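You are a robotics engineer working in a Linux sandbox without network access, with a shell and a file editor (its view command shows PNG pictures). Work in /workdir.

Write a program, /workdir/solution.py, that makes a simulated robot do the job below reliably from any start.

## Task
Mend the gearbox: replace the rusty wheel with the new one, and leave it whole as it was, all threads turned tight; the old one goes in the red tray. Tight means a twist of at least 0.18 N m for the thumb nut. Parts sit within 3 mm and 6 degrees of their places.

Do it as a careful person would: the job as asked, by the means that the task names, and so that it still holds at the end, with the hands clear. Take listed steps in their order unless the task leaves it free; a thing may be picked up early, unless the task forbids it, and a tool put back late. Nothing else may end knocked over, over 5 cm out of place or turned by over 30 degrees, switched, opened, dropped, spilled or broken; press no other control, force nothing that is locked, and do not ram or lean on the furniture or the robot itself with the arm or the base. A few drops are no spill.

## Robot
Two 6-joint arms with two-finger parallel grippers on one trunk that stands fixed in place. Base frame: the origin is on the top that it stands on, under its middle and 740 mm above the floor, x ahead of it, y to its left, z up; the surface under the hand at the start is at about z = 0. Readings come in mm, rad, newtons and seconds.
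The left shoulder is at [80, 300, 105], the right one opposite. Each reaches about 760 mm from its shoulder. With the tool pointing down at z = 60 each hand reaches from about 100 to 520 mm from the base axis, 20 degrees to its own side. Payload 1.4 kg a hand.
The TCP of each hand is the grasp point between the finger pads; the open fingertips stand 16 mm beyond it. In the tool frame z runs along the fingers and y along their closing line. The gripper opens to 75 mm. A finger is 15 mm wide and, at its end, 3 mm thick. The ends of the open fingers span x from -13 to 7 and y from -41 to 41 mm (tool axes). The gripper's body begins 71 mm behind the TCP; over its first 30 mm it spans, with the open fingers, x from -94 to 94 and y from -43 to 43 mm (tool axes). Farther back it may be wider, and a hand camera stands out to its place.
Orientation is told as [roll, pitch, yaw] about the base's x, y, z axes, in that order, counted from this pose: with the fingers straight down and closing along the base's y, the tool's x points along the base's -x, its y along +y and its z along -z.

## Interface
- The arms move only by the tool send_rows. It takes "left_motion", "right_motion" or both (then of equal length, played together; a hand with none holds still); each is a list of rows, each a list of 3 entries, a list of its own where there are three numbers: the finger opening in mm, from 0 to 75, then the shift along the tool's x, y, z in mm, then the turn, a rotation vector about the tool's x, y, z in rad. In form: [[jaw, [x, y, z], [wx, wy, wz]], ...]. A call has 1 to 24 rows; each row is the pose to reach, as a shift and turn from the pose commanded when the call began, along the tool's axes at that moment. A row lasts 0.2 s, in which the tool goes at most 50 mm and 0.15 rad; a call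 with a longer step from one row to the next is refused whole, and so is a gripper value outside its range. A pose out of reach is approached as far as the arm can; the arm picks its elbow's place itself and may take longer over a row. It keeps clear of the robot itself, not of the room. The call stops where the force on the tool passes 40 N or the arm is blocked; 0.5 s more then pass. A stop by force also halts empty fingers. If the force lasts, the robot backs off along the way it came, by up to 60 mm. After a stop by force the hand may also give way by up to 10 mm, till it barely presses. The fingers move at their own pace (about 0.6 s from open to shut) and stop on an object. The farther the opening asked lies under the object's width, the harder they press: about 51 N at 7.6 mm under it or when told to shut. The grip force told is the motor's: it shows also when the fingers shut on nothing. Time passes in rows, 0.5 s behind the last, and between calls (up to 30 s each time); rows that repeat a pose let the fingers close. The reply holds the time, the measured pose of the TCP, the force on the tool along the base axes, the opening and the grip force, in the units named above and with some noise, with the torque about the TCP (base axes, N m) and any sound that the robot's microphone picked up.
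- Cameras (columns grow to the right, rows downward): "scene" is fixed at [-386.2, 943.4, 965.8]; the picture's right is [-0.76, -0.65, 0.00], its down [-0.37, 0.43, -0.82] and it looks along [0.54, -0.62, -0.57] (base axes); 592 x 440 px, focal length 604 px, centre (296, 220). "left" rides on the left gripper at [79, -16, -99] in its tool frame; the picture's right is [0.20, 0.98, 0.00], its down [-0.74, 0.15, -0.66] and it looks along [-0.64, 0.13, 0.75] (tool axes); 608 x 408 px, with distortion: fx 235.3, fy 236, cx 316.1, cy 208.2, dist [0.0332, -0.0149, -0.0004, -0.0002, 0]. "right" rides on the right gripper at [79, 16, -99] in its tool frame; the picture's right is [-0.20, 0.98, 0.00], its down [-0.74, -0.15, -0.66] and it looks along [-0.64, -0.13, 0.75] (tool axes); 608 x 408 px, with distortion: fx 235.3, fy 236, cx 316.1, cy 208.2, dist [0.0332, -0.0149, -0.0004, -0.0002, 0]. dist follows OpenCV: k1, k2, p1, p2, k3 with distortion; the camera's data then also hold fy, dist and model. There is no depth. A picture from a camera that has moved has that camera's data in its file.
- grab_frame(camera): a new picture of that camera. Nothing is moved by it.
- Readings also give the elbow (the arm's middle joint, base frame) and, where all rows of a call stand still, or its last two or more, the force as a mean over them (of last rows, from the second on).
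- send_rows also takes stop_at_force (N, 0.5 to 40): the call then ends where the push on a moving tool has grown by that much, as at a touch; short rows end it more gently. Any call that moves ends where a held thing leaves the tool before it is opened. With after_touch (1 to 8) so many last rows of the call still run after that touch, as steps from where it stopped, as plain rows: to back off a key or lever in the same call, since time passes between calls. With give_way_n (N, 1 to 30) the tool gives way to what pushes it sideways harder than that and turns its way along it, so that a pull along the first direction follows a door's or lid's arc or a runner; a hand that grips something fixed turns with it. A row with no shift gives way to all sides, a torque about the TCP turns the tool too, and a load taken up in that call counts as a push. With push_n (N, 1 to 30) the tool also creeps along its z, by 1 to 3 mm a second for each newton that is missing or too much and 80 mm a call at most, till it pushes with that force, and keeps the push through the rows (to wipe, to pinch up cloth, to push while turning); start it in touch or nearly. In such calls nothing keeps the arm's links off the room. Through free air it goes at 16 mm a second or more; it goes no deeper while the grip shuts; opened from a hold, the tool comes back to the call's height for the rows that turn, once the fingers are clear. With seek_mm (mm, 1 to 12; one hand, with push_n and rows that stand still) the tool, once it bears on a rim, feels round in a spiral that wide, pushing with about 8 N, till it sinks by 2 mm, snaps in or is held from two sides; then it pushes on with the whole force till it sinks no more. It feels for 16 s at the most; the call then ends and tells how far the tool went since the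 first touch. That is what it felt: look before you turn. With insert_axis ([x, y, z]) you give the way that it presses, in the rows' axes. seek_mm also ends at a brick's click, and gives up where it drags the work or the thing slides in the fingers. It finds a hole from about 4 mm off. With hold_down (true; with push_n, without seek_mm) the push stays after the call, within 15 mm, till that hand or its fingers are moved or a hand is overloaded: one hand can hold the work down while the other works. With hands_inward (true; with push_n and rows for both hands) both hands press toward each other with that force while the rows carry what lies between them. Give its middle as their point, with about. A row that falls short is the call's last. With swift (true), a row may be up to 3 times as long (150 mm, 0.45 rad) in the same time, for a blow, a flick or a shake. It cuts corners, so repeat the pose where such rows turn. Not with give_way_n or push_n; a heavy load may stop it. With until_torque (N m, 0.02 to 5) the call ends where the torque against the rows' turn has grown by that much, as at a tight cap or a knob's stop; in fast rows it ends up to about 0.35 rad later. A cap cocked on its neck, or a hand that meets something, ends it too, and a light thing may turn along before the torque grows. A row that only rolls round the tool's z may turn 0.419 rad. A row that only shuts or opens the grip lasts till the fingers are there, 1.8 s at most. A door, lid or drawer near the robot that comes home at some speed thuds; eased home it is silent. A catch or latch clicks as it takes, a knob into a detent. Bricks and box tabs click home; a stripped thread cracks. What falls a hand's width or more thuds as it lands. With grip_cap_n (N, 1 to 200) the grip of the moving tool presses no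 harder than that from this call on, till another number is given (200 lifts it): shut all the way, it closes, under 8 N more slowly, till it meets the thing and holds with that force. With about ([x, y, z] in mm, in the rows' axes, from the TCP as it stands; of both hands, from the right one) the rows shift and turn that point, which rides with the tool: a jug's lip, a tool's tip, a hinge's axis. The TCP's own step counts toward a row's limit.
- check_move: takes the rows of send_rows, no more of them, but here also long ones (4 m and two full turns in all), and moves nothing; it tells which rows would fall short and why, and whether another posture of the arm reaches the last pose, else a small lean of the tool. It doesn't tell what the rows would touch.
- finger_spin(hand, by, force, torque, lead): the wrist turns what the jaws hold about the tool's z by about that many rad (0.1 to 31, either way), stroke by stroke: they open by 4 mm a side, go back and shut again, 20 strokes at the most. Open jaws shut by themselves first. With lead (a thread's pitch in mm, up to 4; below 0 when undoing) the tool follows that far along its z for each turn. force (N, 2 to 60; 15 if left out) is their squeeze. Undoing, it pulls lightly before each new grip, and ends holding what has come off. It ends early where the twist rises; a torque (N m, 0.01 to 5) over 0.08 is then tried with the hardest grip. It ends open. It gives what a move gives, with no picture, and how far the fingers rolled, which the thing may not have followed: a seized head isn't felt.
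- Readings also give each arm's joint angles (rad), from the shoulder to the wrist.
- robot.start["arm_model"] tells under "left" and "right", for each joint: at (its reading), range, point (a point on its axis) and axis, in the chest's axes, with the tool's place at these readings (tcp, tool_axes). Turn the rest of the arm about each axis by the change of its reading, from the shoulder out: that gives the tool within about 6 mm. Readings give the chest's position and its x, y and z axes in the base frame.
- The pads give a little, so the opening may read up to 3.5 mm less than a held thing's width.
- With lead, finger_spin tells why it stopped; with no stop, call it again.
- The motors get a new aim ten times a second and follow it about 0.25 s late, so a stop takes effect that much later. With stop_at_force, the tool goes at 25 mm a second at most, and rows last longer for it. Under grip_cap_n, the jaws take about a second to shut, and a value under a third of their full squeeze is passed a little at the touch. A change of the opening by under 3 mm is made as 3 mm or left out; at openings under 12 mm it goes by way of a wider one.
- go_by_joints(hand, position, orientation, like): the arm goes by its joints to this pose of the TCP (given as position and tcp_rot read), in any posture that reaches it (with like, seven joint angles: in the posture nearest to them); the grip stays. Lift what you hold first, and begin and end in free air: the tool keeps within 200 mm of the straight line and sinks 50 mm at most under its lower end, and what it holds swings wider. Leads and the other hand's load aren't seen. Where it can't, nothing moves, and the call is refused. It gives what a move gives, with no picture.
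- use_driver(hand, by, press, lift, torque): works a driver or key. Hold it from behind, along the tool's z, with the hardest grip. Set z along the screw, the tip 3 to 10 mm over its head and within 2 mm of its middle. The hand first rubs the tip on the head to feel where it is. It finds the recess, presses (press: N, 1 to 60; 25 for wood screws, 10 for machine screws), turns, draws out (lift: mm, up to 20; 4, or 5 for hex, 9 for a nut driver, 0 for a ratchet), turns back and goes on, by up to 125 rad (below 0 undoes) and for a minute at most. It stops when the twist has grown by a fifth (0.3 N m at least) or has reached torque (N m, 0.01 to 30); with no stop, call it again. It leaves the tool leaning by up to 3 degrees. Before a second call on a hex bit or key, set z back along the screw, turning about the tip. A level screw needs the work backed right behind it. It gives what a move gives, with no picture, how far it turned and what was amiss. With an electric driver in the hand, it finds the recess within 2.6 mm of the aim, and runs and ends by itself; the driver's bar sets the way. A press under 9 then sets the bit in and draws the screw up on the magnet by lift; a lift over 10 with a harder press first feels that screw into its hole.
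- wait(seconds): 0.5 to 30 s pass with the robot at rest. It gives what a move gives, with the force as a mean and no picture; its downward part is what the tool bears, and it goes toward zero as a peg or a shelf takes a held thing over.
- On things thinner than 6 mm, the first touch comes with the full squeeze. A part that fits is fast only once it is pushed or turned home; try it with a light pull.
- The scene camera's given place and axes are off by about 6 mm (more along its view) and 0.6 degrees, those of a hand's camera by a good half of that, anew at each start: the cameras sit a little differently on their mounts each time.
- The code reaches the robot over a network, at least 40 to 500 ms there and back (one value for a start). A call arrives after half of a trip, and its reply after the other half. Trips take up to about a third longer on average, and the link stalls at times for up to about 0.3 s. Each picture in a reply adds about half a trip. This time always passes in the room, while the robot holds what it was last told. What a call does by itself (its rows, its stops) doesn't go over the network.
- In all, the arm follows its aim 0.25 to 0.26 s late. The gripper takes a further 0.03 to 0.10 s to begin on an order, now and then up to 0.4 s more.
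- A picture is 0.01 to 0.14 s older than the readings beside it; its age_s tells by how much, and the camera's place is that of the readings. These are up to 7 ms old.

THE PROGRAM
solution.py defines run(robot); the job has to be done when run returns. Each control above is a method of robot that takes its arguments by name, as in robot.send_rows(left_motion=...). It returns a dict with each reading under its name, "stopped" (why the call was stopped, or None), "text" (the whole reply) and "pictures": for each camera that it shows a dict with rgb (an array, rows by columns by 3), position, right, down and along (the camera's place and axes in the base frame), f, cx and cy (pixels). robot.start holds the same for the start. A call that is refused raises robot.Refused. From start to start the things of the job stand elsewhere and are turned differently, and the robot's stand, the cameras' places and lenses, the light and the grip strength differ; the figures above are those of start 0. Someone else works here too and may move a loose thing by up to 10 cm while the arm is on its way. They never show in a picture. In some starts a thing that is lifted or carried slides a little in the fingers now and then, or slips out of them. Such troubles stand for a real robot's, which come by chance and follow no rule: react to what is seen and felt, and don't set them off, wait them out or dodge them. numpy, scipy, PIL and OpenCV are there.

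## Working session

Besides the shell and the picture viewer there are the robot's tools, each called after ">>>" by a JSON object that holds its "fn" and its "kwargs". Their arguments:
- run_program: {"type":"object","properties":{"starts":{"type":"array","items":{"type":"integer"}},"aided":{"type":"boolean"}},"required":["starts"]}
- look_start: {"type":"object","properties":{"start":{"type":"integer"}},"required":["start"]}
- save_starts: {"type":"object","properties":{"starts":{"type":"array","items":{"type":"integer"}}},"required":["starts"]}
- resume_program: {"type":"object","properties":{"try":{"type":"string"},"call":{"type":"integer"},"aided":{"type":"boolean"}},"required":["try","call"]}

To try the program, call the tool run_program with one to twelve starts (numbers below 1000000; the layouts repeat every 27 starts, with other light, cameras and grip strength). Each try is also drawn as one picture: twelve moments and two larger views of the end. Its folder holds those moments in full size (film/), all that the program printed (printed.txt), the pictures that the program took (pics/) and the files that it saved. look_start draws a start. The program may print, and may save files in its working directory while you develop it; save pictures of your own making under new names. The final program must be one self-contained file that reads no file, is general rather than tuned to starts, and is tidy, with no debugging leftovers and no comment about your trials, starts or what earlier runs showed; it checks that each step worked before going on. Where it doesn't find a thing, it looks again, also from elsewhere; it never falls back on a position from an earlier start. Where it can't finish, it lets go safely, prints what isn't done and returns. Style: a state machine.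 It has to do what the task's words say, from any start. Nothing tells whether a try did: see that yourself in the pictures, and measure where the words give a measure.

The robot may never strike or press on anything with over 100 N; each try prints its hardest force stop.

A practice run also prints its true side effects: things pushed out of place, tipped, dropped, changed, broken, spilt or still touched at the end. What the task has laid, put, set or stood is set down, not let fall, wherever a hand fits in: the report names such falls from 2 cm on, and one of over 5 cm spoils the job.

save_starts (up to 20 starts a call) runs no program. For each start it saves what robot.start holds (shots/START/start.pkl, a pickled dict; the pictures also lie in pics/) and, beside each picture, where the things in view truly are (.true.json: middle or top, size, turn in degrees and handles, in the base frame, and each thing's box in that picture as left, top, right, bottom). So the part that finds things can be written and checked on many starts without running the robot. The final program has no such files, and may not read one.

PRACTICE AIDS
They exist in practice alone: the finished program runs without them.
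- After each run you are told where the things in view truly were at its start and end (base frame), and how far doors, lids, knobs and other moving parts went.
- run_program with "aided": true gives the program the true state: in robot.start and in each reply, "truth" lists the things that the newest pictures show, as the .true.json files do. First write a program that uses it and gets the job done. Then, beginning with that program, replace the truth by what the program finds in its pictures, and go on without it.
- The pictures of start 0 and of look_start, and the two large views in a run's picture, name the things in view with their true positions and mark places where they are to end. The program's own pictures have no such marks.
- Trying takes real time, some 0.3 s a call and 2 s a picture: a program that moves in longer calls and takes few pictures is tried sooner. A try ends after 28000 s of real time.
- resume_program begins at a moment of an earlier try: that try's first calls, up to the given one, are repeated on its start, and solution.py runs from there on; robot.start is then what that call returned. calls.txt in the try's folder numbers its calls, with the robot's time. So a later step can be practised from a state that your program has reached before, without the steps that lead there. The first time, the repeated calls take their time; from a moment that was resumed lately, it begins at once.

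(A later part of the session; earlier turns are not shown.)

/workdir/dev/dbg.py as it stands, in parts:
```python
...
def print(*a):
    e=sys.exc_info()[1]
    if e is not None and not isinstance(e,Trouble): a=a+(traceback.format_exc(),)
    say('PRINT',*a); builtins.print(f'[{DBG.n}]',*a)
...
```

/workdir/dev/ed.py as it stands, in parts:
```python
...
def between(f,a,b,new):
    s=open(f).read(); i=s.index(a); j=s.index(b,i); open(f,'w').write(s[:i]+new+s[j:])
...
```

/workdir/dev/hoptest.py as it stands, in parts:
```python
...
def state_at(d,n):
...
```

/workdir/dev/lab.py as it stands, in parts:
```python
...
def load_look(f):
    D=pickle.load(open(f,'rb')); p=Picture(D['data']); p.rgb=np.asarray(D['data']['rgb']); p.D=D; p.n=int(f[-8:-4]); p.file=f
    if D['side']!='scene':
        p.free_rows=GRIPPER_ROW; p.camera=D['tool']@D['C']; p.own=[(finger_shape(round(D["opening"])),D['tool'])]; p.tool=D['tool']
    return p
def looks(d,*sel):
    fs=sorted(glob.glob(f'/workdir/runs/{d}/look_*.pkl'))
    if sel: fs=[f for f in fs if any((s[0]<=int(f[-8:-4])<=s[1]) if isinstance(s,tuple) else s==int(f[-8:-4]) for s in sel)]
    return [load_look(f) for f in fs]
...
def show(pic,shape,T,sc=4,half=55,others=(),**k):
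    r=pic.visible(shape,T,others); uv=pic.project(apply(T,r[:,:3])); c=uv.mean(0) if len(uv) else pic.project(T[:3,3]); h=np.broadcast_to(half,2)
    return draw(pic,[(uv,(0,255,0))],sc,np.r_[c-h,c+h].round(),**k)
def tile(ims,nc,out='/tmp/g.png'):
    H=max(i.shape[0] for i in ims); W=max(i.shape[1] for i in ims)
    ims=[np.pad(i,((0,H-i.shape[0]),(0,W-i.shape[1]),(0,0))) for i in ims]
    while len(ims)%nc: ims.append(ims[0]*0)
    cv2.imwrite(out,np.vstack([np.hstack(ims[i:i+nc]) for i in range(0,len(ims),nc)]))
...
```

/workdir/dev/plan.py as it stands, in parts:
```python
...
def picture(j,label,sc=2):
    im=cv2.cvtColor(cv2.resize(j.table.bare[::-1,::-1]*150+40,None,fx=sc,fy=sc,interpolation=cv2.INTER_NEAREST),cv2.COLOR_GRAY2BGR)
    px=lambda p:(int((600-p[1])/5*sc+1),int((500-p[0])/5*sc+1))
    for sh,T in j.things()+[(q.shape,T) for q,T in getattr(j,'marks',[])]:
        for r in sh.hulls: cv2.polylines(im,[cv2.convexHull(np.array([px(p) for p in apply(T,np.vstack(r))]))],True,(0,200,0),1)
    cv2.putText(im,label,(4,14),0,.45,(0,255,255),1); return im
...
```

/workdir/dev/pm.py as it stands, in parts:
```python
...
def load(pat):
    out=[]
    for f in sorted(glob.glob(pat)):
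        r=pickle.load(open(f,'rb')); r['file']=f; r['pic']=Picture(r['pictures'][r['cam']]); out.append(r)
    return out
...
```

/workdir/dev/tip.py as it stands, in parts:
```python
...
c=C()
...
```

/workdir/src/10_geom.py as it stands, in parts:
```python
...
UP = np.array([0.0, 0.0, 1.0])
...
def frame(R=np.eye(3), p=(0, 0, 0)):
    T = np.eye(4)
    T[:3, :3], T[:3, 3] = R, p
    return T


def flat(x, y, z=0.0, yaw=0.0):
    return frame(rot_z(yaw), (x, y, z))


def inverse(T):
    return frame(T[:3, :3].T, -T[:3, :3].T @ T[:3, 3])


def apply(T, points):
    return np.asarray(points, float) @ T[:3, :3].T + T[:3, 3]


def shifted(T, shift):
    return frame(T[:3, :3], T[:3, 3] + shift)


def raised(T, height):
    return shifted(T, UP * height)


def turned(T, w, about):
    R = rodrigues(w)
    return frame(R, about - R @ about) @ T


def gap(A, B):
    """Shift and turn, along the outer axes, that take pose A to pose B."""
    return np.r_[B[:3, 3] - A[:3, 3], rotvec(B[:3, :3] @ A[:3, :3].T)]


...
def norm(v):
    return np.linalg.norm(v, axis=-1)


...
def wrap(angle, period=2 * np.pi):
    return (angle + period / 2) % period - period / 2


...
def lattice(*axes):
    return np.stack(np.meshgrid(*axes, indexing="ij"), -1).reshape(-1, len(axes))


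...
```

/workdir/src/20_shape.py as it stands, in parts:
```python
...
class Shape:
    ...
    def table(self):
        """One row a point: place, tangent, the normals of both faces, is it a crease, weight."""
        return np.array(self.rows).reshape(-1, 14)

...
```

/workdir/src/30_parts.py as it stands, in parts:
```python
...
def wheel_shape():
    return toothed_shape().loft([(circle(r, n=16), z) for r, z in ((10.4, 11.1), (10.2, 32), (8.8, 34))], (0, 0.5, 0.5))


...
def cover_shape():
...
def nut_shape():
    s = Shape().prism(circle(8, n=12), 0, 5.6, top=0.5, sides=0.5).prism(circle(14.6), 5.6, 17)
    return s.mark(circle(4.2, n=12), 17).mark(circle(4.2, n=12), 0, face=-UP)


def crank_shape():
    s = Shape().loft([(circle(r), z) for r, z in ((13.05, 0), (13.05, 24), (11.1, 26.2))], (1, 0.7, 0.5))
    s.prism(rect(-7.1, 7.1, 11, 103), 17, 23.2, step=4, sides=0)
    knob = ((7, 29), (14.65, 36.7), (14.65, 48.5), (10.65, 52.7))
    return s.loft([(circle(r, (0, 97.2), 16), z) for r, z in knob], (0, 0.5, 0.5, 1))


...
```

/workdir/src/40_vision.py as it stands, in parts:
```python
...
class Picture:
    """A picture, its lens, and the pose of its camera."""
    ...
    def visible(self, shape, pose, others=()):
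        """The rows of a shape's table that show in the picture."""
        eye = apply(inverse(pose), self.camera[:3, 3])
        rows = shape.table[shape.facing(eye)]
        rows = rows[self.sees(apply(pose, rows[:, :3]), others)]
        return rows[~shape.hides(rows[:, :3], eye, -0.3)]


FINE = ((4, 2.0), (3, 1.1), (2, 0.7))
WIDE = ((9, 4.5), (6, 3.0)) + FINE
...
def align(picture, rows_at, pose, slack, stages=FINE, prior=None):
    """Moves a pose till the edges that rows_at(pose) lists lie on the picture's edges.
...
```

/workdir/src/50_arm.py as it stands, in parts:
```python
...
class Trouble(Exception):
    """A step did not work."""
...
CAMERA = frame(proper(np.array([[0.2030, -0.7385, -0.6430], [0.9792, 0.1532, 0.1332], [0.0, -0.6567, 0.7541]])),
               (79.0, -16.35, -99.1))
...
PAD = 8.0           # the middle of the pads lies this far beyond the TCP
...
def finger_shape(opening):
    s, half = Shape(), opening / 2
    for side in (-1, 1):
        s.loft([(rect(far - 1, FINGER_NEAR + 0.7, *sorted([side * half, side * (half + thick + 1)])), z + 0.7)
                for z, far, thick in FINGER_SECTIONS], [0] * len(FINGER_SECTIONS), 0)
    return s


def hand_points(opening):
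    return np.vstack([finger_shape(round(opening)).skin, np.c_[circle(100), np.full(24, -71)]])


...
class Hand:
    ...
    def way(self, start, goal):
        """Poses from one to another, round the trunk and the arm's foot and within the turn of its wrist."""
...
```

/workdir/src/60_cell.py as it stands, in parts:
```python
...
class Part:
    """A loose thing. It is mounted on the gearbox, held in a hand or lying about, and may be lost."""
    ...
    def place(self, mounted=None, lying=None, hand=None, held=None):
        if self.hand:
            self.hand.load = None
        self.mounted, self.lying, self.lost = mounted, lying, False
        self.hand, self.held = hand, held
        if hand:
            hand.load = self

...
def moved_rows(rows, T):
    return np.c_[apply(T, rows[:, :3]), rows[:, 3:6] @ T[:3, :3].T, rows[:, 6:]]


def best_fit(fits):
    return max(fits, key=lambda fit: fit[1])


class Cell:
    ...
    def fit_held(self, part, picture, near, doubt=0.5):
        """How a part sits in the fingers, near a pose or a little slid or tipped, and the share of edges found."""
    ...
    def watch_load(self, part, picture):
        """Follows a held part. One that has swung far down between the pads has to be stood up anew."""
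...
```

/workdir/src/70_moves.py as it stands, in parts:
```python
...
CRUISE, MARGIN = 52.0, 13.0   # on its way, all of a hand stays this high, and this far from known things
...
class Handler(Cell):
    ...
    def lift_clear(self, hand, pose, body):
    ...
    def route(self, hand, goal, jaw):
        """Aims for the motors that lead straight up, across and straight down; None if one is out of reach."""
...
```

```bash
cd /workdir && cat > dev/t138c.py <<'E'
exec(open('/workdir/dev/hoptest.py').read().split("if __name__")[0])
j,h=state_at('045_start138',50); part=j.crank
S=pickle.load(open('runs/045_start138/state_0035.pkl','rb')); j.table.ever=S['table']['ever']
p=looks('045_start138',50)[0]; h.at=p.tool; part.place(hand=h,held=inverse(p.tool)@j.box@part.seat); h.at=raised(h.at,23)
pose=flat(270,-360,0,np.radians(-120))@part.rest; goal=raised(pose,CRUISE)@inverse(part.held)
print('tray',j.tray.lying[:3,3])
body=np.vstack([hand_points(25),apply(part.held,part.shape.skin)])
for T,a in zip(h.way(h.pose(),goal),j.route(h,goal,None)[1:]):
    L=j.lift_clear(h,T,body); print(T[:3,3].round(),round(L[2,3]),a[:3,3].round(),'knob',apply(T@part.held,part.pinches[1]).round())
E
OMP_NUM_THREADS=1 python3 dev/t138c.py; sed -n '/def crank_shape/,/^def /p' src/30_parts.py; cat dev/swing.py | head -40
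```

```text
tray [ 364.83 -220.86   -2.04]
[153. -21.  93.] 98 [147.   7. 104.] knob [249. -30. 115.]
[161. -44.  91.] 101 [157. -15. 108.] knob [258. -51. 112.]
[169. -67.  90.] 100 [168. -38. 107.] knob [266. -73. 110.]
[177. -89.  89.] 99 [179. -61. 107.] knob [275. -95. 107.]
[ 185. -112.   88.] 88 [189. -84. 106.] knob [ 283. -119.  105.]
[ 193. -135.   87.] 87 [ 200. -108.  105.] knob [ 291. -143.  103.]
[ 208. -151.   85.] 85 [ 217. -125.  105.] knob [ 305. -162.  100.]
[ 224. -169.   84.] 124 [ 235. -144.  127.] knob [ 321. -184.   98.]
[ 239. -190.   83.] 124 [ 253. -167.  126.] knob [ 335. -210.   95.]
[ 251. -214.   82.] 124 [ 268. -193.  126.] knob [ 347. -240.   93.]
[ 261. -240.   81.] 124 [ 280. -221.  126.] knob [ 355. -271.   90.]
[ 267. -267.   79.] 124 [ 288. -250.  125.] knob [ 359. -304.   88.]
[ 270. -293.   78.] 78 [ 294. -278.   79.] knob [ 360. -334.   86.]
[ 269. -317.   77.] 77 [ 295. -305.   77.] knob [ 357. -363.   83.]
[ 266. -339.   76.] 76 [ 293. -329.   75.] knob [ 353. -387.   81.]
[ 274. -361.   75.] 75 [ 301. -353.   74.] knob [ 360. -412.   78.]
def crank_shape():
    s = Shape().loft([(circle(r), z) for r, z in ((13.05, 0), (13.05, 24), (11.1, 26.2))], (1, 0.7, 0.5))
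    s.prism(rect(-7.1, 7.1, 11, 103), 17, 23.2, step=4, sides=0)
    knob = ((7, 29), (14.65, 36.7), (14.65, 48.5), (10.65, 52.7))
    return s.loft([(circle(r, (0, 97.2), 16), z) for r, z in knob], (0, 0.5, 0.5, 1))


def tray_shape():
__name__='x'
exec(open('/workdir/dev/tip.py').read())
import collections
SH={'crank':crank_shape(),'thumb nut':nut_shape(),'cover':cover_shape(),'rusty wheel':wheel_shape(),'new wheel':wheel_shape()}
cnt=collections.Counter(); k=int(sys.argv[1])
for i,f in enumerate(sorted(glob.glob('/workdir/runs/0[23][0-9]_*/look_*.pkl'))):
    if i%2!=k: continue
    D=pickle.load(open(f,'rb')); q=[q for q in D['extra']['parts'] if q['hand']==D['side']]
    if not q or 'pick' in D['where'][-1:]: continue
    q=q[0]; p=load_look(f); h.T=D['tool']; part=Part(q['name'],SH[q['name']],(),1); part.place(hand=h,held=q['held'])
    held,s=c.fit_held(part,p,q['held']); cnt[q['name']]+=1
    if s<0.4:
        cnt[q['name']+' low']+=1; e=''
        try: c.watch_load(part,p)
        except Trouble as ex: e='SWUNG'
        if e or norm(gap(held,part.held))>1e-6: print(f[14:],q['name'],D['where'][-3:],round(s,2),e,gap(q['held'],part.held)[3:],round(c.fit_held(part,p,part.held)[1],2))
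print(cnt)
```

```bash
cd /workdir && cat > dev/t138d.py <<'E'
exec(open('/workdir/dev/hoptest.py').read().split("if __name__")[0])
import json
from PIL import Image
j,h=state_at('045_start138',50); part=j.crank
p0=looks('045_start138',50)[0]; C=p0.D['C']
p55=looks('045_start138',55)[0]
held=[e for e in p55.D['extra']['parts'] if e['hand']][0]['held']
part.place(hand=h,held=held)
d='runs/044_start138/pics/'
C0=frame(np.diag([1,-1,1.]))@CAMERA@np.diag([-1,1,1,1.])
ims=[]
for n in '066_right 073_right 079_right 084_right 089_right'.split():
    D=json.load(open(d+n+'.json')); D['rgb']=np.array(Image.open(d+n+'.png').convert('RGB'))
    p=Picture(D); p.free_rows=292; p.rgb=D['rgb']
    tool=p.camera@inverse(C0); h.at=tool; p.camera=tool@C; p.own=[(finger_shape(25),tool)]
    before=part.held; e=''
    try: j.watch_load(part,p)
    except Trouble as ex: e=str(ex)
    print(n,gap(before,part.held),apply(part.held,part.pinches[0]),j.fit_held(part,p,part.held)[1],e)
    ims.append(show(p,part.shape,tool@part.held,sc=4,half=[50,80],label=n))
tile(ims,5)
E
OMP_NUM_THREADS=1 python3 dev/t138d.py
```

```text
066_right [-0.94  0.06 -0.42 -0.   -0.   -0.  ] [-0.29 -0.45  7.7 ] 0.5618884857781182 
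073_right [0. 0. 0. 0. 0. 0.] [-0.29 -0.45  7.7 ] 0.25 
079_right [0. 0. 0. 0. 0. 0.] [-0.29 -0.45  7.7 ] 0.25 
084_right [0. 0. 0. 0. 0. 0.] [-0.29 -0.45  7.7 ] 0.25 
089_right [0. 0. 0. 0. 0. 0.] [-0.29 -0.45  7.7 ] 0.25 
```

View /tmp/g.png

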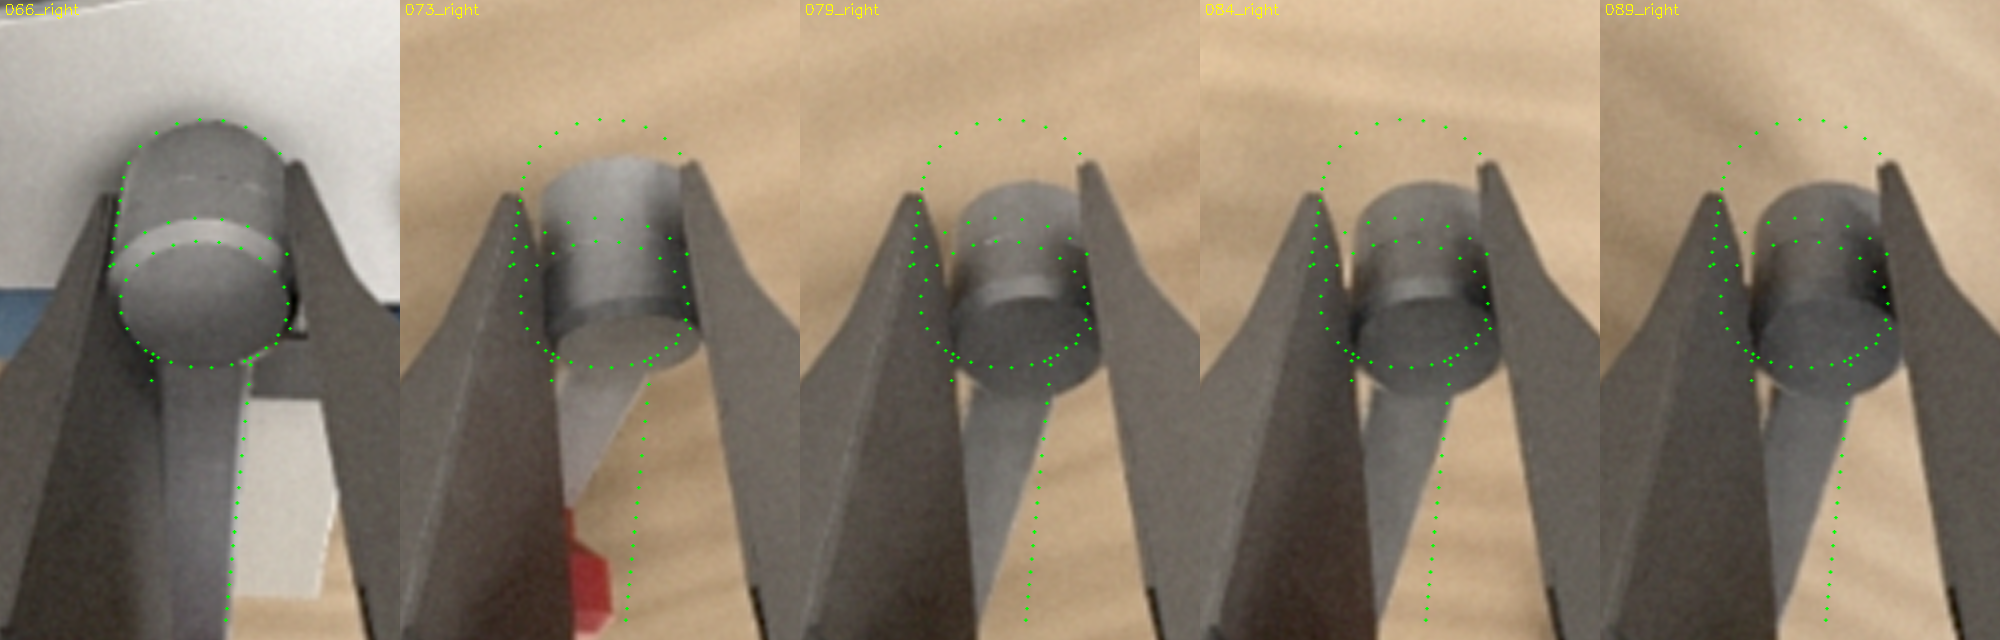

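```bash
cd /workdir && sed -n '/^FINE\|^WIDE/p;/^def align/,/^def /p' src/40_vision.py; cat > dev/t138e.py <<'E'
exec(open('/workdir/dev/t138d.py').read().split("ims=[]")[0])
import time
ims=[]
for n in '073_right 079_right 084_right 089_right'.split():
    D=json.load(open(d+n+'.json')); D['rgb']=np.array(Image.open(d+n+'.png').convert('RGB'))
    p=Picture(D); p.free_rows=292; p.rgb=D['rgb']
    tool=p.camera@inverse(C0); h.at=tool; p.camera=tool@C; p.own=[(finger_shape(25),tool)]
    res=[]; t=time.time()
    for dx,dz,tip,yaw in product((0,-8,-16),(0,8,16),(0,-.3,-.6,-.9,.3,.6),(0,-.15,.15)):
        H=shifted(turned(turned(held,[0,0,yaw],PAD*UP),[0,tip,0],PAD*UP),[dx,0,dz])
        T,s=align(p,lambda T:moved_rows(p.visible(part.shape,T@H),H),tool,[5,1,5,.05,.15,.1],WIDE)
        res.append((s,inverse(tool)@T@H,(dx,dz,tip,yaw)))
    res.sort(key=lambda r:-r[0]); print(n,time.time()-t)
    for s,H,g in res[:6]: print('  ',round(s,2),apply(H,part.pinches[0]),gap(held,H)[3:],g)
    ims.append(show(p,part.shape,tool@res[0][1],sc=4,half=[50,80],label=n))
tile(ims,4)
E
OMP_NUM_THREADS=1 python3 dev/t138e.py
```

```text
FINE = ((4, 2.0), (3, 1.1), (2, 0.7))
WIDE = ((9, 4.5), (6, 3.0)) + FINE
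def align(picture, rows_at, pose, slack, stages=FINE, prior=None):
    """Moves a pose till the edges that rows_at(pose) lists lie on the picture's edges.

    slack says how far the pose may stray from the prior (shift and turn in the prior's own axes).
    Returns the pose and the share of the edges that were found.
    """
    prior = pose if prior is None else prior
    stiff = np.diag(1 / np.array(slack, float) ** 2)
    to_camera, share = inverse(picture.camera), 0.0
    axes = to_camera[:3, :3] @ prior[:3, :3]
    for reach, width in stages:
        rows = rows_at(pose)
        if len(rows) < 12:
            return pose, 0.0
        seen = to_camera @ pose
        uv, normal = picture.outline(apply(seen, rows[:, :3]), rows[:, 3:6] @ seen[:3, :3].T)
        places, strengths = picture.edges(uv, normal, reach)
        for _ in range(5):
            seen = to_camera @ pose
            points = apply(seen, rows[:, :3])
            now = picture.pixels(points)
            off = ((now - uv) * normal).sum(1)
            place, weight = nearest_edges(places, strengths, off, width)
            weight = weight * rows[:, 13]
            pull = np.stack([((picture.pixels(points + 0.01 * e) - now) * normal).sum(1) * 100 for e in np.eye(3)], 1)
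            J = np.c_[pull @ axes, np.cross(points - seen[:3, 3], pull) @ axes]
            strayed = (gap(prior, pose).reshape(2, 3) @ prior[:3, :3]).ravel()
            step = np.linalg.solve(J.T @ (J * weight[:, None]) + stiff,
                                   J.T @ (weight * (place - off)) - stiff @ strayed)
            pose = nudged(pose, (step.reshape(2, 3) @ prior[:3, :3].T).ravel())
        share = weight.sum() / rows[:, 13].sum()
    return pose, share


def scatter(score, pose, spread, seed, count=1200, rounds=7):
073_right 3.2638602256774902
   0.49 [-12.48  -0.43  16.72] [0.03 0.38 0.14] (-16, 8, 0.3, 0.15)
   0.48 [-12.    -0.25  16.12] [0.03 0.38 0.15] (-8, 8, 0.3, 0.15)
   0.47 [-13.26  -0.76  17.8 ] [0.03 0.37 0.14] (-16, 16, 0.3, 0.15)
   0.46 [-11.47  -0.39  15.46] [0.03 0.38 0.14] (-8, 0, 0.3, 0.15)
   0.32 [-9.11 -0.68 11.16] [0.02 0.16 0.24] (-8, 0, 0, 0.15)
   0.31 [-13.25  -1.44  18.25] [0.01 0.07 0.24] (-16, 16, 0, 0.15)
079_right 3.195061445236206
   0.58 [-18.38  -0.7   18.83] [-0.    0.02  0.16] (-16, 8, 0, 0.15)
   0.58 [-18.91  -0.93  19.54] [-0.02  0.03  0.15] (-16, 8, 0, 0)
   0.58 [-17.98  -0.58  18.32] [-0.01  0.02  0.16] (-16, 0, 0, 0.15)
   0.58 [-18.25  -0.66  18.78] [-0.    0.03  0.15] (-16, 8, 0.3, 0.15)
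   0.57 [-17.84  -0.63  18.22] [-0.01  0.03  0.15] (-8, 0, 0, 0)
   0.57 [-18.01  -0.6   18.32] [-0.    0.02  0.16] (-16, 0, -0.3, 0.15)
084_right 3.274839162826538
   0.66 [-18.39  -0.84  18.85] [0.01 0.02 0.15] (-16, 8, 0, 0.15)
   0.66 [-18.54  -0.96  19.01] [0.   0.02 0.15] (-16, 0, -0.3, 0)
   0.65 [-17.97  -0.78  18.34] [-0.    0.03  0.15] (-8, 0, 0, 0)
   0.65 [-18.11  -0.77  18.44] [0.01 0.02 0.16] (-16, 0, -0.3, 0.15)
   0.65 [-18.87  -1.05  19.51] [-0.01  0.03  0.14] (-16, 8, 0, 0)
   0.65 [-18.07  -0.74  18.45] [0.01 0.03 0.15] (-16, 0, 0, 0.15)
089_right 3.2002789974212646
   0.65 [-18.57  -0.87  18.96] [0.01 0.02 0.15] (-16, 8, 0, 0.15)
   0.65 [-18.56  -0.98  18.93] [-0.    0.02  0.15] (-16, 0, -0.3, 0)
   0.64 [-18.19  -0.77  18.48] [0.01 0.02 0.15] (-16, 0, 0, 0.15)
   0.64 [-18.18  -0.78  18.43] [0.01 0.01 0.15] (-16, 0, -0.3, 0.15)
   0.64 [-19.14  -1.1   19.71] [-0.01  0.04  0.14] (-16, 8, 0, 0)
   0.63 [-17.84  -0.68  18.04] [0.   0.02 0.15] (-8, 0, 0, 0.15)
```

View /tmp/g.png

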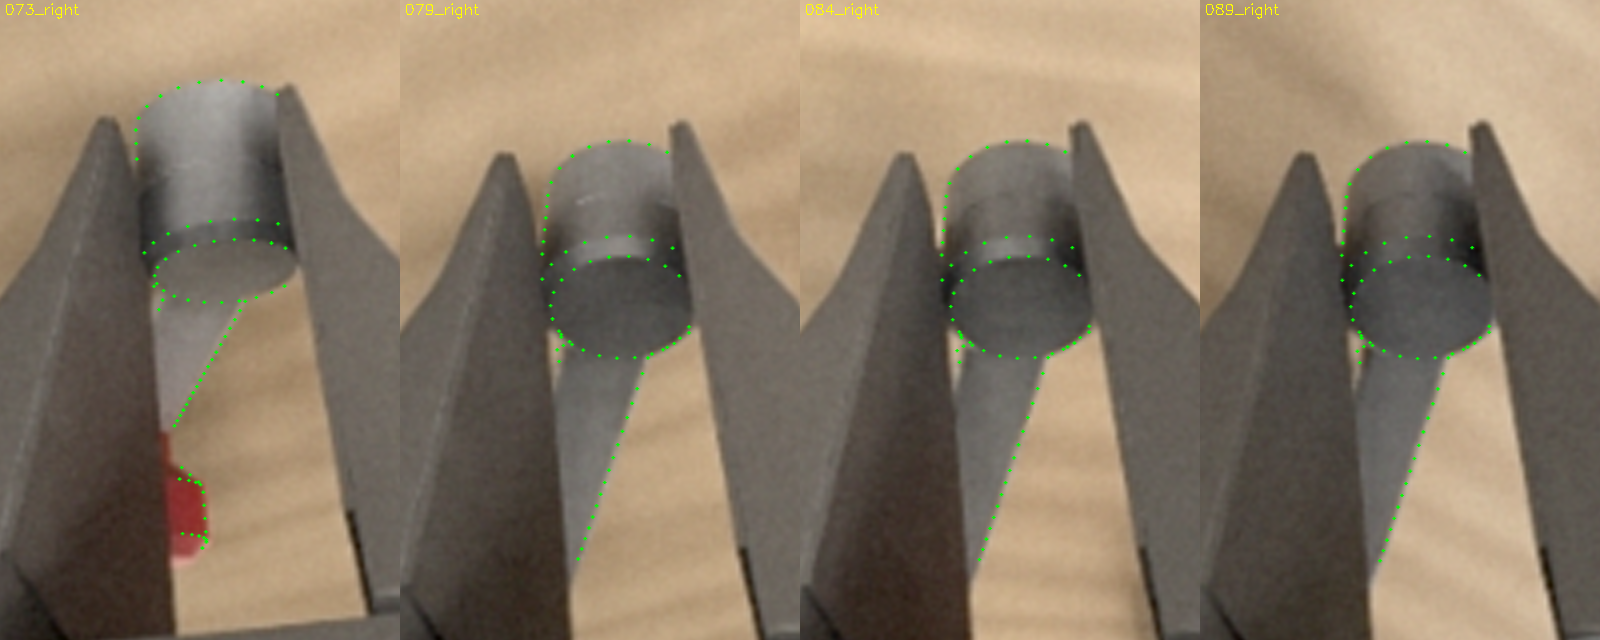

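```bash
cd /workdir && cat dev/tip.py | head -20; cat dev/ed.py; sed -n 1,112p src/10_geom.py
```

```text
exec(open('/workdir/dev/lab.py').read())
import json,time
def data(d,n):
    D=json.load(open(f'/workdir/runs/{d}/pics/{n}.json')); D['rgb']=cv2.imread(f'/workdir/runs/{d}/pics/{n}.png')[:,:,::-1].copy(); return D
class H(Hand):
    def __init__(s,side):
        s.side=side; s.mirror=np.diag([1.0,1.0 if side=='left' else -1.0,1.0]); s.camera=frame(s.mirror)@CAMERA@np.diag([s.mirror[1,1],1,1,1]); s.nom=s.camera; s.load=None
    opening=75
    def pose(s): return s.T
    def set(s,D,opening): s.D=D; s.opening=opening; s.T=Picture(D).camera@inverse(s.nom)
    def look(s):
        p=Picture(s.D); p.rgb=s.D['rgb']; p.free_rows=GRIPPER_ROW; s.place_camera(p); return p
d='027_start109'; h=H('left'); h.set(data(d,'016_left'),75); print(h.find_camera())
class C(Cell):
    def __init__(s): pass
c=C()
crank=Part("crank", crank_shape(), ("grey", "red"), 2 * np.pi, flat(SHAFT, 0, 49), 63.5,[(0, 0, 12.5), (0, 97.2, 42.6)], 26)
if __name__=='__main__':
    h.set(data(d,'673_left'),24); p=h.look(); best=[]
    for hd in -np.pi/2+np.array([0,-.25,.25]):
def sub(f,a,b,n=1):
    s=open(f).read(); assert s.count(a)>=1,(f,a); assert n!=1 or s.count(a)==1,(f,a,s.count(a)); open(f,'w').write(s.replace(a,b))
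def between(f,a,b,new):
    s=open(f).read(); i=s.index(a); j=s.index(b,i); open(f,'w').write(s[:i]+new+s[j:])
G,SHP,P,V,A,C,M,F,J=[f'/workdir/src/{n}.py' for n in '10_geom 20_shape 30_parts 40_vision 50_arm 60_cell 70_moves 80_fit 90_job'.split()]
D='/workdir/dev/dbg.py'
"""Swap the rusty wheel of the gearbox for the new one.

Lengths are mm, angles rad, poses 4x4 matrices. The gearbox's frame lies on the table midway
between its two studs, x along them, y toward its handle. Every part has a frame of its own
at the middle of its underside.
"""
from collections import Counter
from contextlib import suppress
from enum import Enum
from functools import cached_property, lru_cache
from itertools import product

import cv2
import numpy as np
from scipy.spatial.transform import Rotation

# ---------------------------------------------------------------- geometry

UP = np.array([0.0, 0.0, 1.0])
DOWN = np.diag([-1.0, 1.0, -1.0])


def rodrigues(w):
    return cv2.Rodrigues(np.asarray(w, float))[0]


def rotvec(R):
    return Rotation.from_matrix(R).as_rotvec()


def rot_z(angle):
    return rodrigues(UP * angle)


def frame(R=np.eye(3), p=(0, 0, 0)):
    T = np.eye(4)
    T[:3, :3], T[:3, 3] = R, p
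    return T


def flat(x, y, z=0.0, yaw=0.0):
    return frame(rot_z(yaw), (x, y, z))


def inverse(T):
    return frame(T[:3, :3].T, -T[:3, :3].T @ T[:3, 3])


def apply(T, points):
    return np.asarray(points, float) @ T[:3, :3].T + T[:3, 3]


def shifted(T, shift):
    return frame(T[:3, :3], T[:3, 3] + shift)


def raised(T, height):
    return shifted(T, UP * height)


def turned(T, w, about):
    R = rodrigues(w)
    return frame(R, about - R @ about) @ T


def gap(A, B):
    """Shift and turn, along the outer axes, that take pose A to pose B."""
    return np.r_[B[:3, 3] - A[:3, 3], rotvec(B[:3, :3] @ A[:3, :3].T)]


def nudged(T, step):
    return frame(rodrigues(step[3:]) @ T[:3, :3], T[:3, 3] + step[:3])


def norm(v):
    return np.linalg.norm(v, axis=-1)


def unit(v):
    return v / np.maximum(norm(v), 1e-9)[..., None]


def wrap(angle, period=2 * np.pi):
    return (angle + period / 2) % period - period / 2


def yaw_of(T):
    return np.arctan2(T[1, 0] - T[0, 1], T[0, 0] + T[1, 1])


def pointing(p, heading, lean=0.0):
    """A tool's pose: fingers down, camera on the side opposite the heading, fingertips leant toward it."""
    return frame(rot_z(heading) @ rodrigues([0, -lean, 0]) @ DOWN, p)


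def heading_of(tool):
    return yaw_of(tool[:3, :3] @ DOWN)


def tilt_of(T):
    return np.arccos(min(abs(T[2, 2]), 1))


def lattice(*axes):
    return np.stack(np.meshgrid(*axes, indexing="ij"), -1).reshape(-1, len(axes))


def proper(R):
    u, _, vt = np.linalg.svd(R)
    return u @ vt
```

```bash
cd /workdir && cp src/60_cell.py /tmp/60_old.py && python3 - <<'E'
exec(open('dev/ed.py').read())
between(C,'    def fit_held(self','    # -------- the gearbox','''    def align_held(self, part, picture, held, slack, stages):
        tool = part.hand.pose()
        T, share = align(picture, lambda T: moved_rows(picture.visible(part.shape, T @ held), held), tool, slack, stages)
        return inverse(tool) @ T @ held, share

    def fit_held(self, part, picture, near, doubt=0.5):
        """How a part sits in the fingers, near a pose or a little slid or tipped, and the share of edges found."""
        def fit(slid, tipped):
            slack = [doubt, 0.5, 3 if slid or tipped else doubt, 0.005, 0.1 if tipped else 0.006, 0.04]
            held, share = self.align_held(part, picture, raised(near, slid), slack, WIDE if tipped else FINE)
            return held, share - 0.03 * bool(slid) - 0.06 * tipped

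        return best_fit([(near, 0.25), *(fit(slid, tipped) for slid in (0, 3, 6, 9, 12) for tipped in (False, True))])

    def watch_load(self, part, picture):
        """Follows a held part. One that has swung down or slid off to one side of the pads has to be stood up anew."""
        before, pad = part.held, PAD * UP
        held, share = self.fit_held(part, picture, before)
        if share < 0.4:
            lever, down = apply(before, part.shape.middle) - pad, -part.hand.pose()[2, :3]
            hang = wrap(np.arctan2(down[0], down[2]) - np.arctan2(lever[0], lever[2]))
            guesses = [shifted(turned(before, [0, tip, 0], pad), slide) for tip in np.linspace(0, hang, 13)
                       for slide in lattice([-12, 0, 12], [0], [0, 9])]
            loose = [4, 0.5, 4, 0.01, 0.1, 0.1]
            swung = best_fit(self.align_held(part, picture, guess, loose, WIDE) for guess in guesses)[0]
            held = best_fit([(held, share + 0.1), self.fit_held(part, picture, swung)])[0]
        part.held = held
        if abs(gap(before, held)[4]) > 0.25 or abs(apply(held @ inverse(before), pad)[0]) > 7:
            part.fallen = True
            raise Trouble(f"the {part.name} has swung round in the fingers")

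''')
E
awk 'length>120' src/*.py; OMP_NUM_THREADS=1 python3 dev/t138d.py
cat > dev/swing2.py <<'E'
__name__='x'
exec(open('/workdir/dev/tip.py').read())
import collections
SH={'crank':crank_shape(),'thumb nut':nut_shape(),'cover':cover_shape(),'rusty wheel':wheel_shape(),'new wheel':wheel_shape()}
old={}; exec(open('/tmp/60_old.py').read(),dict(globals()),old)
O=old['Cell'].__new__(old['Cell'])
cnt=collections.Counter(); k=int(sys.argv[1])
for i,f in enumerate(sorted(glob.glob('/workdir/runs/0[234][0-9]_*/look_*.pkl'))):
    if i%2!=k: continue
    D=pickle.load(open(f,'rb')); q=[q for q in D['extra']['parts'] if q['hand']==D['side']]
    if not q or 'pick' in D['where'][-1:]: continue
    q=q[0]; p=load_look(f); h.T=D['tool']; part=Part(q['name'],SH[q['name']],(),1); part.place(hand=h,held=q['held'])
    held,s=c.fit_held(part,p,q['held']); cnt[q['name']]+=1
    if s<0.4:
        cnt[q['name']+' low']+=1; e=''
        try: c.watch_load(part,p)
        except Trouble as ex: e='SWUNG'
        if e or norm(gap(held,part.held))>1e-6: print(f[14:],q['name'],D['where'][-3:],round(s,2),e,gap(q['held'],part.held)[3:],apply(part.held@inverse(q['held']),PAD*UP)-PAD*UP,round(c.fit_held(part,p,part.held)[1],2),flush=True)
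print(cnt)
E
sed -i '/^old={}/d;/^O=old/d' dev/swing2.py; ls runs/0[234]*/look_*.pkl | wc -l
(OMP_NUM_THREADS=1 python3 dev/swing2.py 0 > /tmp/s0.txt 2>&1 & OMP_NUM_THREADS=1 python3 dev/swing2.py 1 > /tmp/s1.txt 2>&1; wait); cat /tmp/s0.txt /tmp/s1.txt | cut -c1-200
```

```text
        T, share = align(picture, lambda T: moved_rows(picture.visible(part.shape, T @ held), held), tool, slack, stages)
066_right [-0.94  0.06 -0.42 -0.   -0.   -0.  ] [-0.29 -0.45  7.7 ] 0.5618884857781182 
073_right [-4.85  1.38  4.01 -0.03  0.39  0.14] [-9.84  0.21 12.66] 0.42080986015667415 the crank has swung round in the fingers
079_right [-10.99  -0.85   6.83   0.    -0.2   -0.02] [-18.48  -0.53  18.78] 0.4904785781167992 the crank has swung round in the fingers
084_right [-0.07 -0.24  0.13  0.   -0.   -0.01] [-18.56  -0.75  18.91] 0.5704737771882272 
089_right [-0.21 -0.15  0.02 -0.   -0.   -0.  ] [-18.76  -0.9   18.92] 0.5708283587833146 
7931
True
020_start67/look_0261.pkl new wheel ['insert', 'see_box', 'sight_box'] 0.39  [0.   0.05 0.14] [-0.81 -0.37  2.21] 0.56
029_start109/look_0055.pkl crank ['work', 'retrieve', 'park'] 0.38  [-0.    0.1  -0.02] [-1.69  0.68  3.04] 0.49
029_start109/look_0686.pkl crank ['insert', 'travel', 'hop'] 0.37 SWUNG [-0.    0.25  0.03] [-0.22  0.08  0.56] 0.57
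029_start4/look_0662.pkl crank ['insert', 'see_box', 'sight_box'] 0.29 SWUNG [-0.01  0.33  0.03] [0.79 0.36 1.14] 0.5
030_start109/look_0051.pkl crank ['park', 'travel', 'hop'] 0.25 SWUNG [-0.01  0.89  0.02] [-17.11  -0.46   7.06] 0.5
030_start109/look_0592.pkl crank ['insert', 'travel', 'hop'] 0.25 SWUNG [-0.    0.32  0.03] [-0.06  0.09  0.73] 0.52
030_start109/look_0598.pkl crank ['insert', 'travel', 'hop'] 0.25 SWUNG [-0.    0.44  0.03] [-0.17  0.16  1.04] 0.53
030_start109/look_0604.pkl crank ['insert', 'travel', 'hop'] 0.25 SWUNG [-0.01  0.52  0.03] [-0.22  0.22  1.15] 0.5
030_start109/look_0610.pkl crank ['insert', 'travel', 'hop'] 0.25 SWUNG [-0.01  0.55  0.03] [-0.49  0.31  1.5 ] 0.5
030_start5/look_0072.pkl crank ['park', 'travel', 'hop'] 0.29 SWUNG [ 0.01  0.35 -0.04] [-0.   -0.24  2.68] 0.45
030_start5/look_0078.pkl crank ['park', 'travel', 'hop'] 0.26 SWUNG [ 0.01  0.45 -0.03] [ 0.63 -0.24  2.51] 0.48
030_start5/look_0083.pkl crank ['crank_off', 'put_aside', 'park'] 0.25 SWUNG [ 0.    0.62 -0.04] [ 1.03 -0.33  2.95] 0.49
030_start6/look_0052.pkl crank ['park', 'travel', 'hop'] 0.3 SWUNG [ 0.01  0.36 -0.03] [ 0.59 -0.26  0.62] 0.46
030_start6/look_0058.pkl crank ['park', 'travel', 'hop'] 0.29 SWUNG [ 0.01  0.41 -0.03] [ 0.87 -0.22  0.55] 0.45
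030_start6/look_0064.pkl crank ['park', 'travel', 'hop'] 0.25 SWUNG [ 0.01  0.51 -0.04] [ 0.57 -0.41  1.14] 0.5
030_start6/look_0069.pkl crank ['crank_off', 'put_aside', 'park'] 0.25 SWUNG [-0.    0.66 -0.04] [1.02 0.14 0.96] 0.61
030_start6/look_0705.pkl crank ['insert', 'travel', 'hop'] 0.33 SWUNG [ 0.01  0.32 -0.04] [ 0.04 -0.27  1.74] 0.56
030_start6/look_0711.pkl crank ['insert', 'travel', 'hop'] 0.31 SWUNG [ 0.    0.44 -0.04] [ 0.77 -0.11  1.08] 0.58
030_start6/look_0717.pkl crank ['insert', 'travel', 'hop'] 0.25 SWUNG [ 0.    0.52 -0.04] [ 0.88 -0.15  1.28] 0.56
030_start6/look_0723.pkl crank ['insert', 'travel', 'hop'] 0.25 SWUNG [ 0.    0.55 -0.04] [ 1.06 -0.1   1.24] 0.55
030_start7/look_0052.pkl crank ['park', 'travel', 'hop'] 0.38 SWUNG [ 0.01  0.33 -0.05] [ 0.52 -0.25  0.49] 0.61
030_start7/look_0058.pkl crank ['park', 'travel', 'hop'] 0.36 SWUNG [ 0.01  0.4  -0.05] [ 0.16 -0.4   1.32] 0.61
030_start7/look_0063.pkl crank ['crank_off', 'put_aside', 'park'] 0.25 SWUNG [ 0.    0.57 -0.06] [ 1.   -0.3   0.42] 0.57
030_start7/look_0626.pkl crank ['insert', 'travel', 'hop'] 0.38 SWUNG [ 0.01  0.29 -0.03] [-0.18 -0.3   2.07] 0.59
030_start7/look_0632.pkl crank ['insert', 'travel', 'hop'] 0.25 SWUNG [ 0.01  0.63 -0.04] [ 0.97 -0.33  2.15] 0.56
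031_start109/look_0051.pkl crank ['crank_off', 'put_aside', 'park'] 0.25 SWUNG [-0.02  0.7   0.07] [0.8  0.25 2.7 ] 0.63
031_start6/look_0049.pkl crank ['park', 'travel', 'hop'] 0.25 SWUNG [ 0.    0.58 -0.05] [ 0.68 -0.36  1.12] 0.52
031_start8/look_0057.pkl crank ['park', 'travel', 'hop'] 0.34 SWUNG [ 0.    0.31 -0.05] [ 1.98 -0.13 -1.16] 0.41
031_start8/look_0063.pkl crank ['park', 'travel', 'hop'] 0.36 SWUNG [ 0.    0.31 -0.05] [ 1.99 -0.13 -1.18] 0.41
031_start8/look_0069.pkl crank ['park', 'travel', 'hop'] 0.26 SWUNG [ 0.01  0.32 -0.05] [ 0.59 -0.26  0.59] 0.42
031_start8/look_0075.pkl crank ['park', 'travel', 'hop'] 0.27 SWUNG [ 0.01  0.34 -0.04] [ 0.67 -0.28  0.58] 0.46
031_start8/look_0081.pkl crank ['park', 'travel', 'hop'] 0.27 SWUNG [ 0.01  0.36 -0.04] [ 0.7  -0.3   0.62] 0.45
041_start128/look_0051.pkl crank ['crank_off', 'put_aside', 'park'] 0.25 SWUNG [ 0.01  0.01 -0.23] [-8.58  0.14  9.24] 0.53
041_start128/look_0060.pkl crank ['crank_off', 'put_aside', 'park'] 0.25 SWUNG [ 0.    0.01 -0.1 ] [-8.25  0.2   8.99] 0.39
041_start128/look_0070.pkl crank ['crank_off', 'put_aside', 'park'] 0.25 SWUNG [ 0.01 -0.01 -0.22] [-8.45  0.15  9.04] 0.56
041_start133/look_0107.pkl crank ['work', 'retrieve', 'park'] 0.39  [-0.01  0.1   0.08] [-1.03 -0.14  2.16] 0.57
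Counter({'thumb nut': 226, 'crank': 188, 'cover': 161, 'new wheel': 104, 'rusty wheel': 41, 'crank low': 40, 'new wheel low': 5})
True
029_start13/look_0050.pkl crank ['crank_off', 'put_aside', 'park'] 0.32 SWUNG [ 0.    0.26 -0.05] [-0.4  -0.31  1.74] 0.54
029_start4/look_0062.pkl crank ['park', 'travel', 'hop'] 0.39 SWUNG [-0.    0.26 -0.01] [-0.87  0.06 -1.96] 0.49
030_start109/look_0048.pkl crank ['park', 'travel', 'hop'] 0.37 SWUNG [-0.01  0.3   0.05] [0.36 0.48 1.4 ] 0.52
030_start109/look_0054.pkl crank ['crank_off', 'put_aside', 'park'] 0.26 SWUNG [-0.01  0.61  0.09] [1.38 0.39 2.05] 0.68
030_start109/look_0589.pkl crank ['insert', 'travel', 'hop'] 0.3 SWUNG [-0.    0.26  0.03] [-0.31  0.26  0.93] 0.54
030_start109/look_0595.pkl crank ['insert', 'travel', 'hop'] 0.25 SWUNG [-0.    0.39  0.03] [-0.09  0.13  0.89] 0.51
030_start109/look_0601.pkl crank ['insert', 'travel', 'hop'] 0.25 SWUNG [-0.01  0.48  0.05] [0.   0.25 0.74] 0.48
030_start109/look_0607.pkl crank ['insert', 'travel', 'hop'] 0.25 SWUNG [-0.01  0.54  0.03] [-0.36  0.26  1.32] 0.49
030_start109/look_0612.pkl crank ['insert', 'see_box', 'sight_box'] 0.3 SWUNG [-0.01  0.55  0.04] [0.11 0.01 0.82] 0.58
030_start5/look_0069.pkl crank ['park', 'travel', 'hop'] 0.32 SWUNG [ 0.01  0.34 -0.04] [ 0.12 -0.2   2.48] 0.46
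030_start5/look_0075.pkl crank ['park', 'travel', 'hop'] 0.3 SWUNG [ 0.01  0.39 -0.03] [ 0.38 -0.28  2.53] 0.46
030_start5/look_0081.pkl crank ['park', 'travel', 'hop'] 0.25 SWUNG [ 0.01  0.63 -0.04] [ 1.47 -0.25  2.49] 0.48
030_start6/look_0055.pkl crank ['park', 'travel', 'hop'] 0.3 SWUNG [ 0.01  0.37 -0.03] [ 0.58 -0.2   0.66] 0.48
030_start6/look_0061.pkl crank ['park', 'travel', 'hop'] 0.28 SWUNG [ 0.01  0.46 -0.03] [ 0.89 -0.23  0.67] 0.51
030_start6/look_0067.pkl crank ['park', 'travel', 'hop'] 0.25 SWUNG [ 0.01  0.67 -0.05] [ 1.33 -0.25  0.61] 0.57
030_start6/look_0702.pkl crank ['insert', 'travel', 'hop'] 0.34 SWUNG [ 0.    0.33 -0.04] [ 0.05 -0.26  1.92] 0.56
030_start6/look_0708.pkl crank ['insert', 'travel', 'hop'] 0.3 SWUNG [ 0.    0.38 -0.04] [ 0.33 -0.24  1.49] 0.59
030_start6/look_0714.pkl crank ['insert', 'travel', 'hop'] 0.26 SWUNG [ 0.    0.49 -0.04] [ 0.64 -0.24  1.51] 0.57
030_start6/look_0720.pkl crank ['insert', 'travel', 'hop'] 0.25 SWUNG [ 0.    0.54 -0.04] [ 0.46 -0.21  1.9 ] 0.55
030_start6/look_0725.pkl crank ['insert', 'see_box', 'sight_box'] 0.25 SWUNG [ 0.    0.56 -0.04] [ 1.02 -0.36  1.33] 0.53
030_start7/look_0055.pkl crank ['park', 'travel', 'hop'] 0.39 SWUNG [ 0.01  0.36 -0.05] [ 0.42 -0.31  0.75] 0.62
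030_start7/look_0061.pkl crank ['park', 'travel', 'hop'] 0.25 SWUNG [ 0.01  0.58 -0.07] [ 0.76 -0.48  0.86] 0.61
030_start7/look_0629.pkl crank ['insert', 'travel', 'hop'] 0.35 SWUNG [ 0.01  0.34 -0.03] [ 0.09 -0.21  1.92] 0.58
030_start7/look_0635.pkl crank ['insert', 'see_box', 'sight_box'] 0.25 SWUNG [-0.01  1.06  0.01] [ 2.87 -0.29  1.26] 0.58
031_start109/look_0048.pkl crank ['park', 'travel', 'hop'] 0.25 SWUNG [-0.02  0.89  0.06] [ 1.94 -0.01  1.64] 0.53
031_start6/look_0051.pkl crank ['crank_off', 'put_aside', 'park'] 0.25 SWUNG [-0.    0.58 -0.04] [ 0.83 -0.01  0.89] 0.61
031_start8/look_0054.pkl crank ['park', 'travel', 'hop'] 0.34 SWUNG [ 0.    0.3  -0.05] [ 1.99 -0.13 -1.22] 0.41
031_start8/look_0060.pkl crank ['park', 'travel', 'hop'] 0.27 SWUNG [ 0.01  0.3  -0.05] [ 0.01 -0.41  1.35] 0.44
031_start8/look_0066.pkl crank ['park', 'travel', 'hop'] 0.35 SWUNG [ 0.    0.32 -0.05] [ 2.2  -0.18 -1.41] 0.41
031_start8/look_0072.pkl crank ['park', 'travel', 'hop'] 0.27 SWUNG [ 0.01  0.33 -0.05] [ 0.64 -0.26  0.61] 0.45
031_start8/look_0078.pkl crank ['park', 'travel', 'hop'] 0.27 SWUNG [ 0.01  0.35 -0.04] [ 0.79 -0.27  0.48] 0.45
031_start8/look_0084.pkl crank ['park', 'travel', 'hop'] 0.25 SWUNG [ 0.01  0.41 -0.04] [ 0.99 -0.37  0.41] 0.44
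041_start128/look_0046.pkl crank ['crank_off', 'put_aside', 'park'] 0.25 SWUNG [ 0.03  0.56 -0.11] [-6.56  0.67  9.38] 0.36
041_start128/look_0055.pkl crank ['crank_off', 'put_aside', 'park'] 0.25 SWUNG [ 0.01  0.01 -0.23] [-8.14  0.32  8.68] 0.51
041_start128/look_0064.pkl crank ['crank_off', 'put_aside', 'park'] 0.25 SWUNG [ 0.02  0.03 -0.22] [-9.41 -0.09 10.69] 0.56
Counter({'thumb nut': 219, 'crank': 199, 'cover': 169, 'new wheel': 101, 'rusty wheel': 43, 'crank low': 41, 'new wheel low': 2})
```

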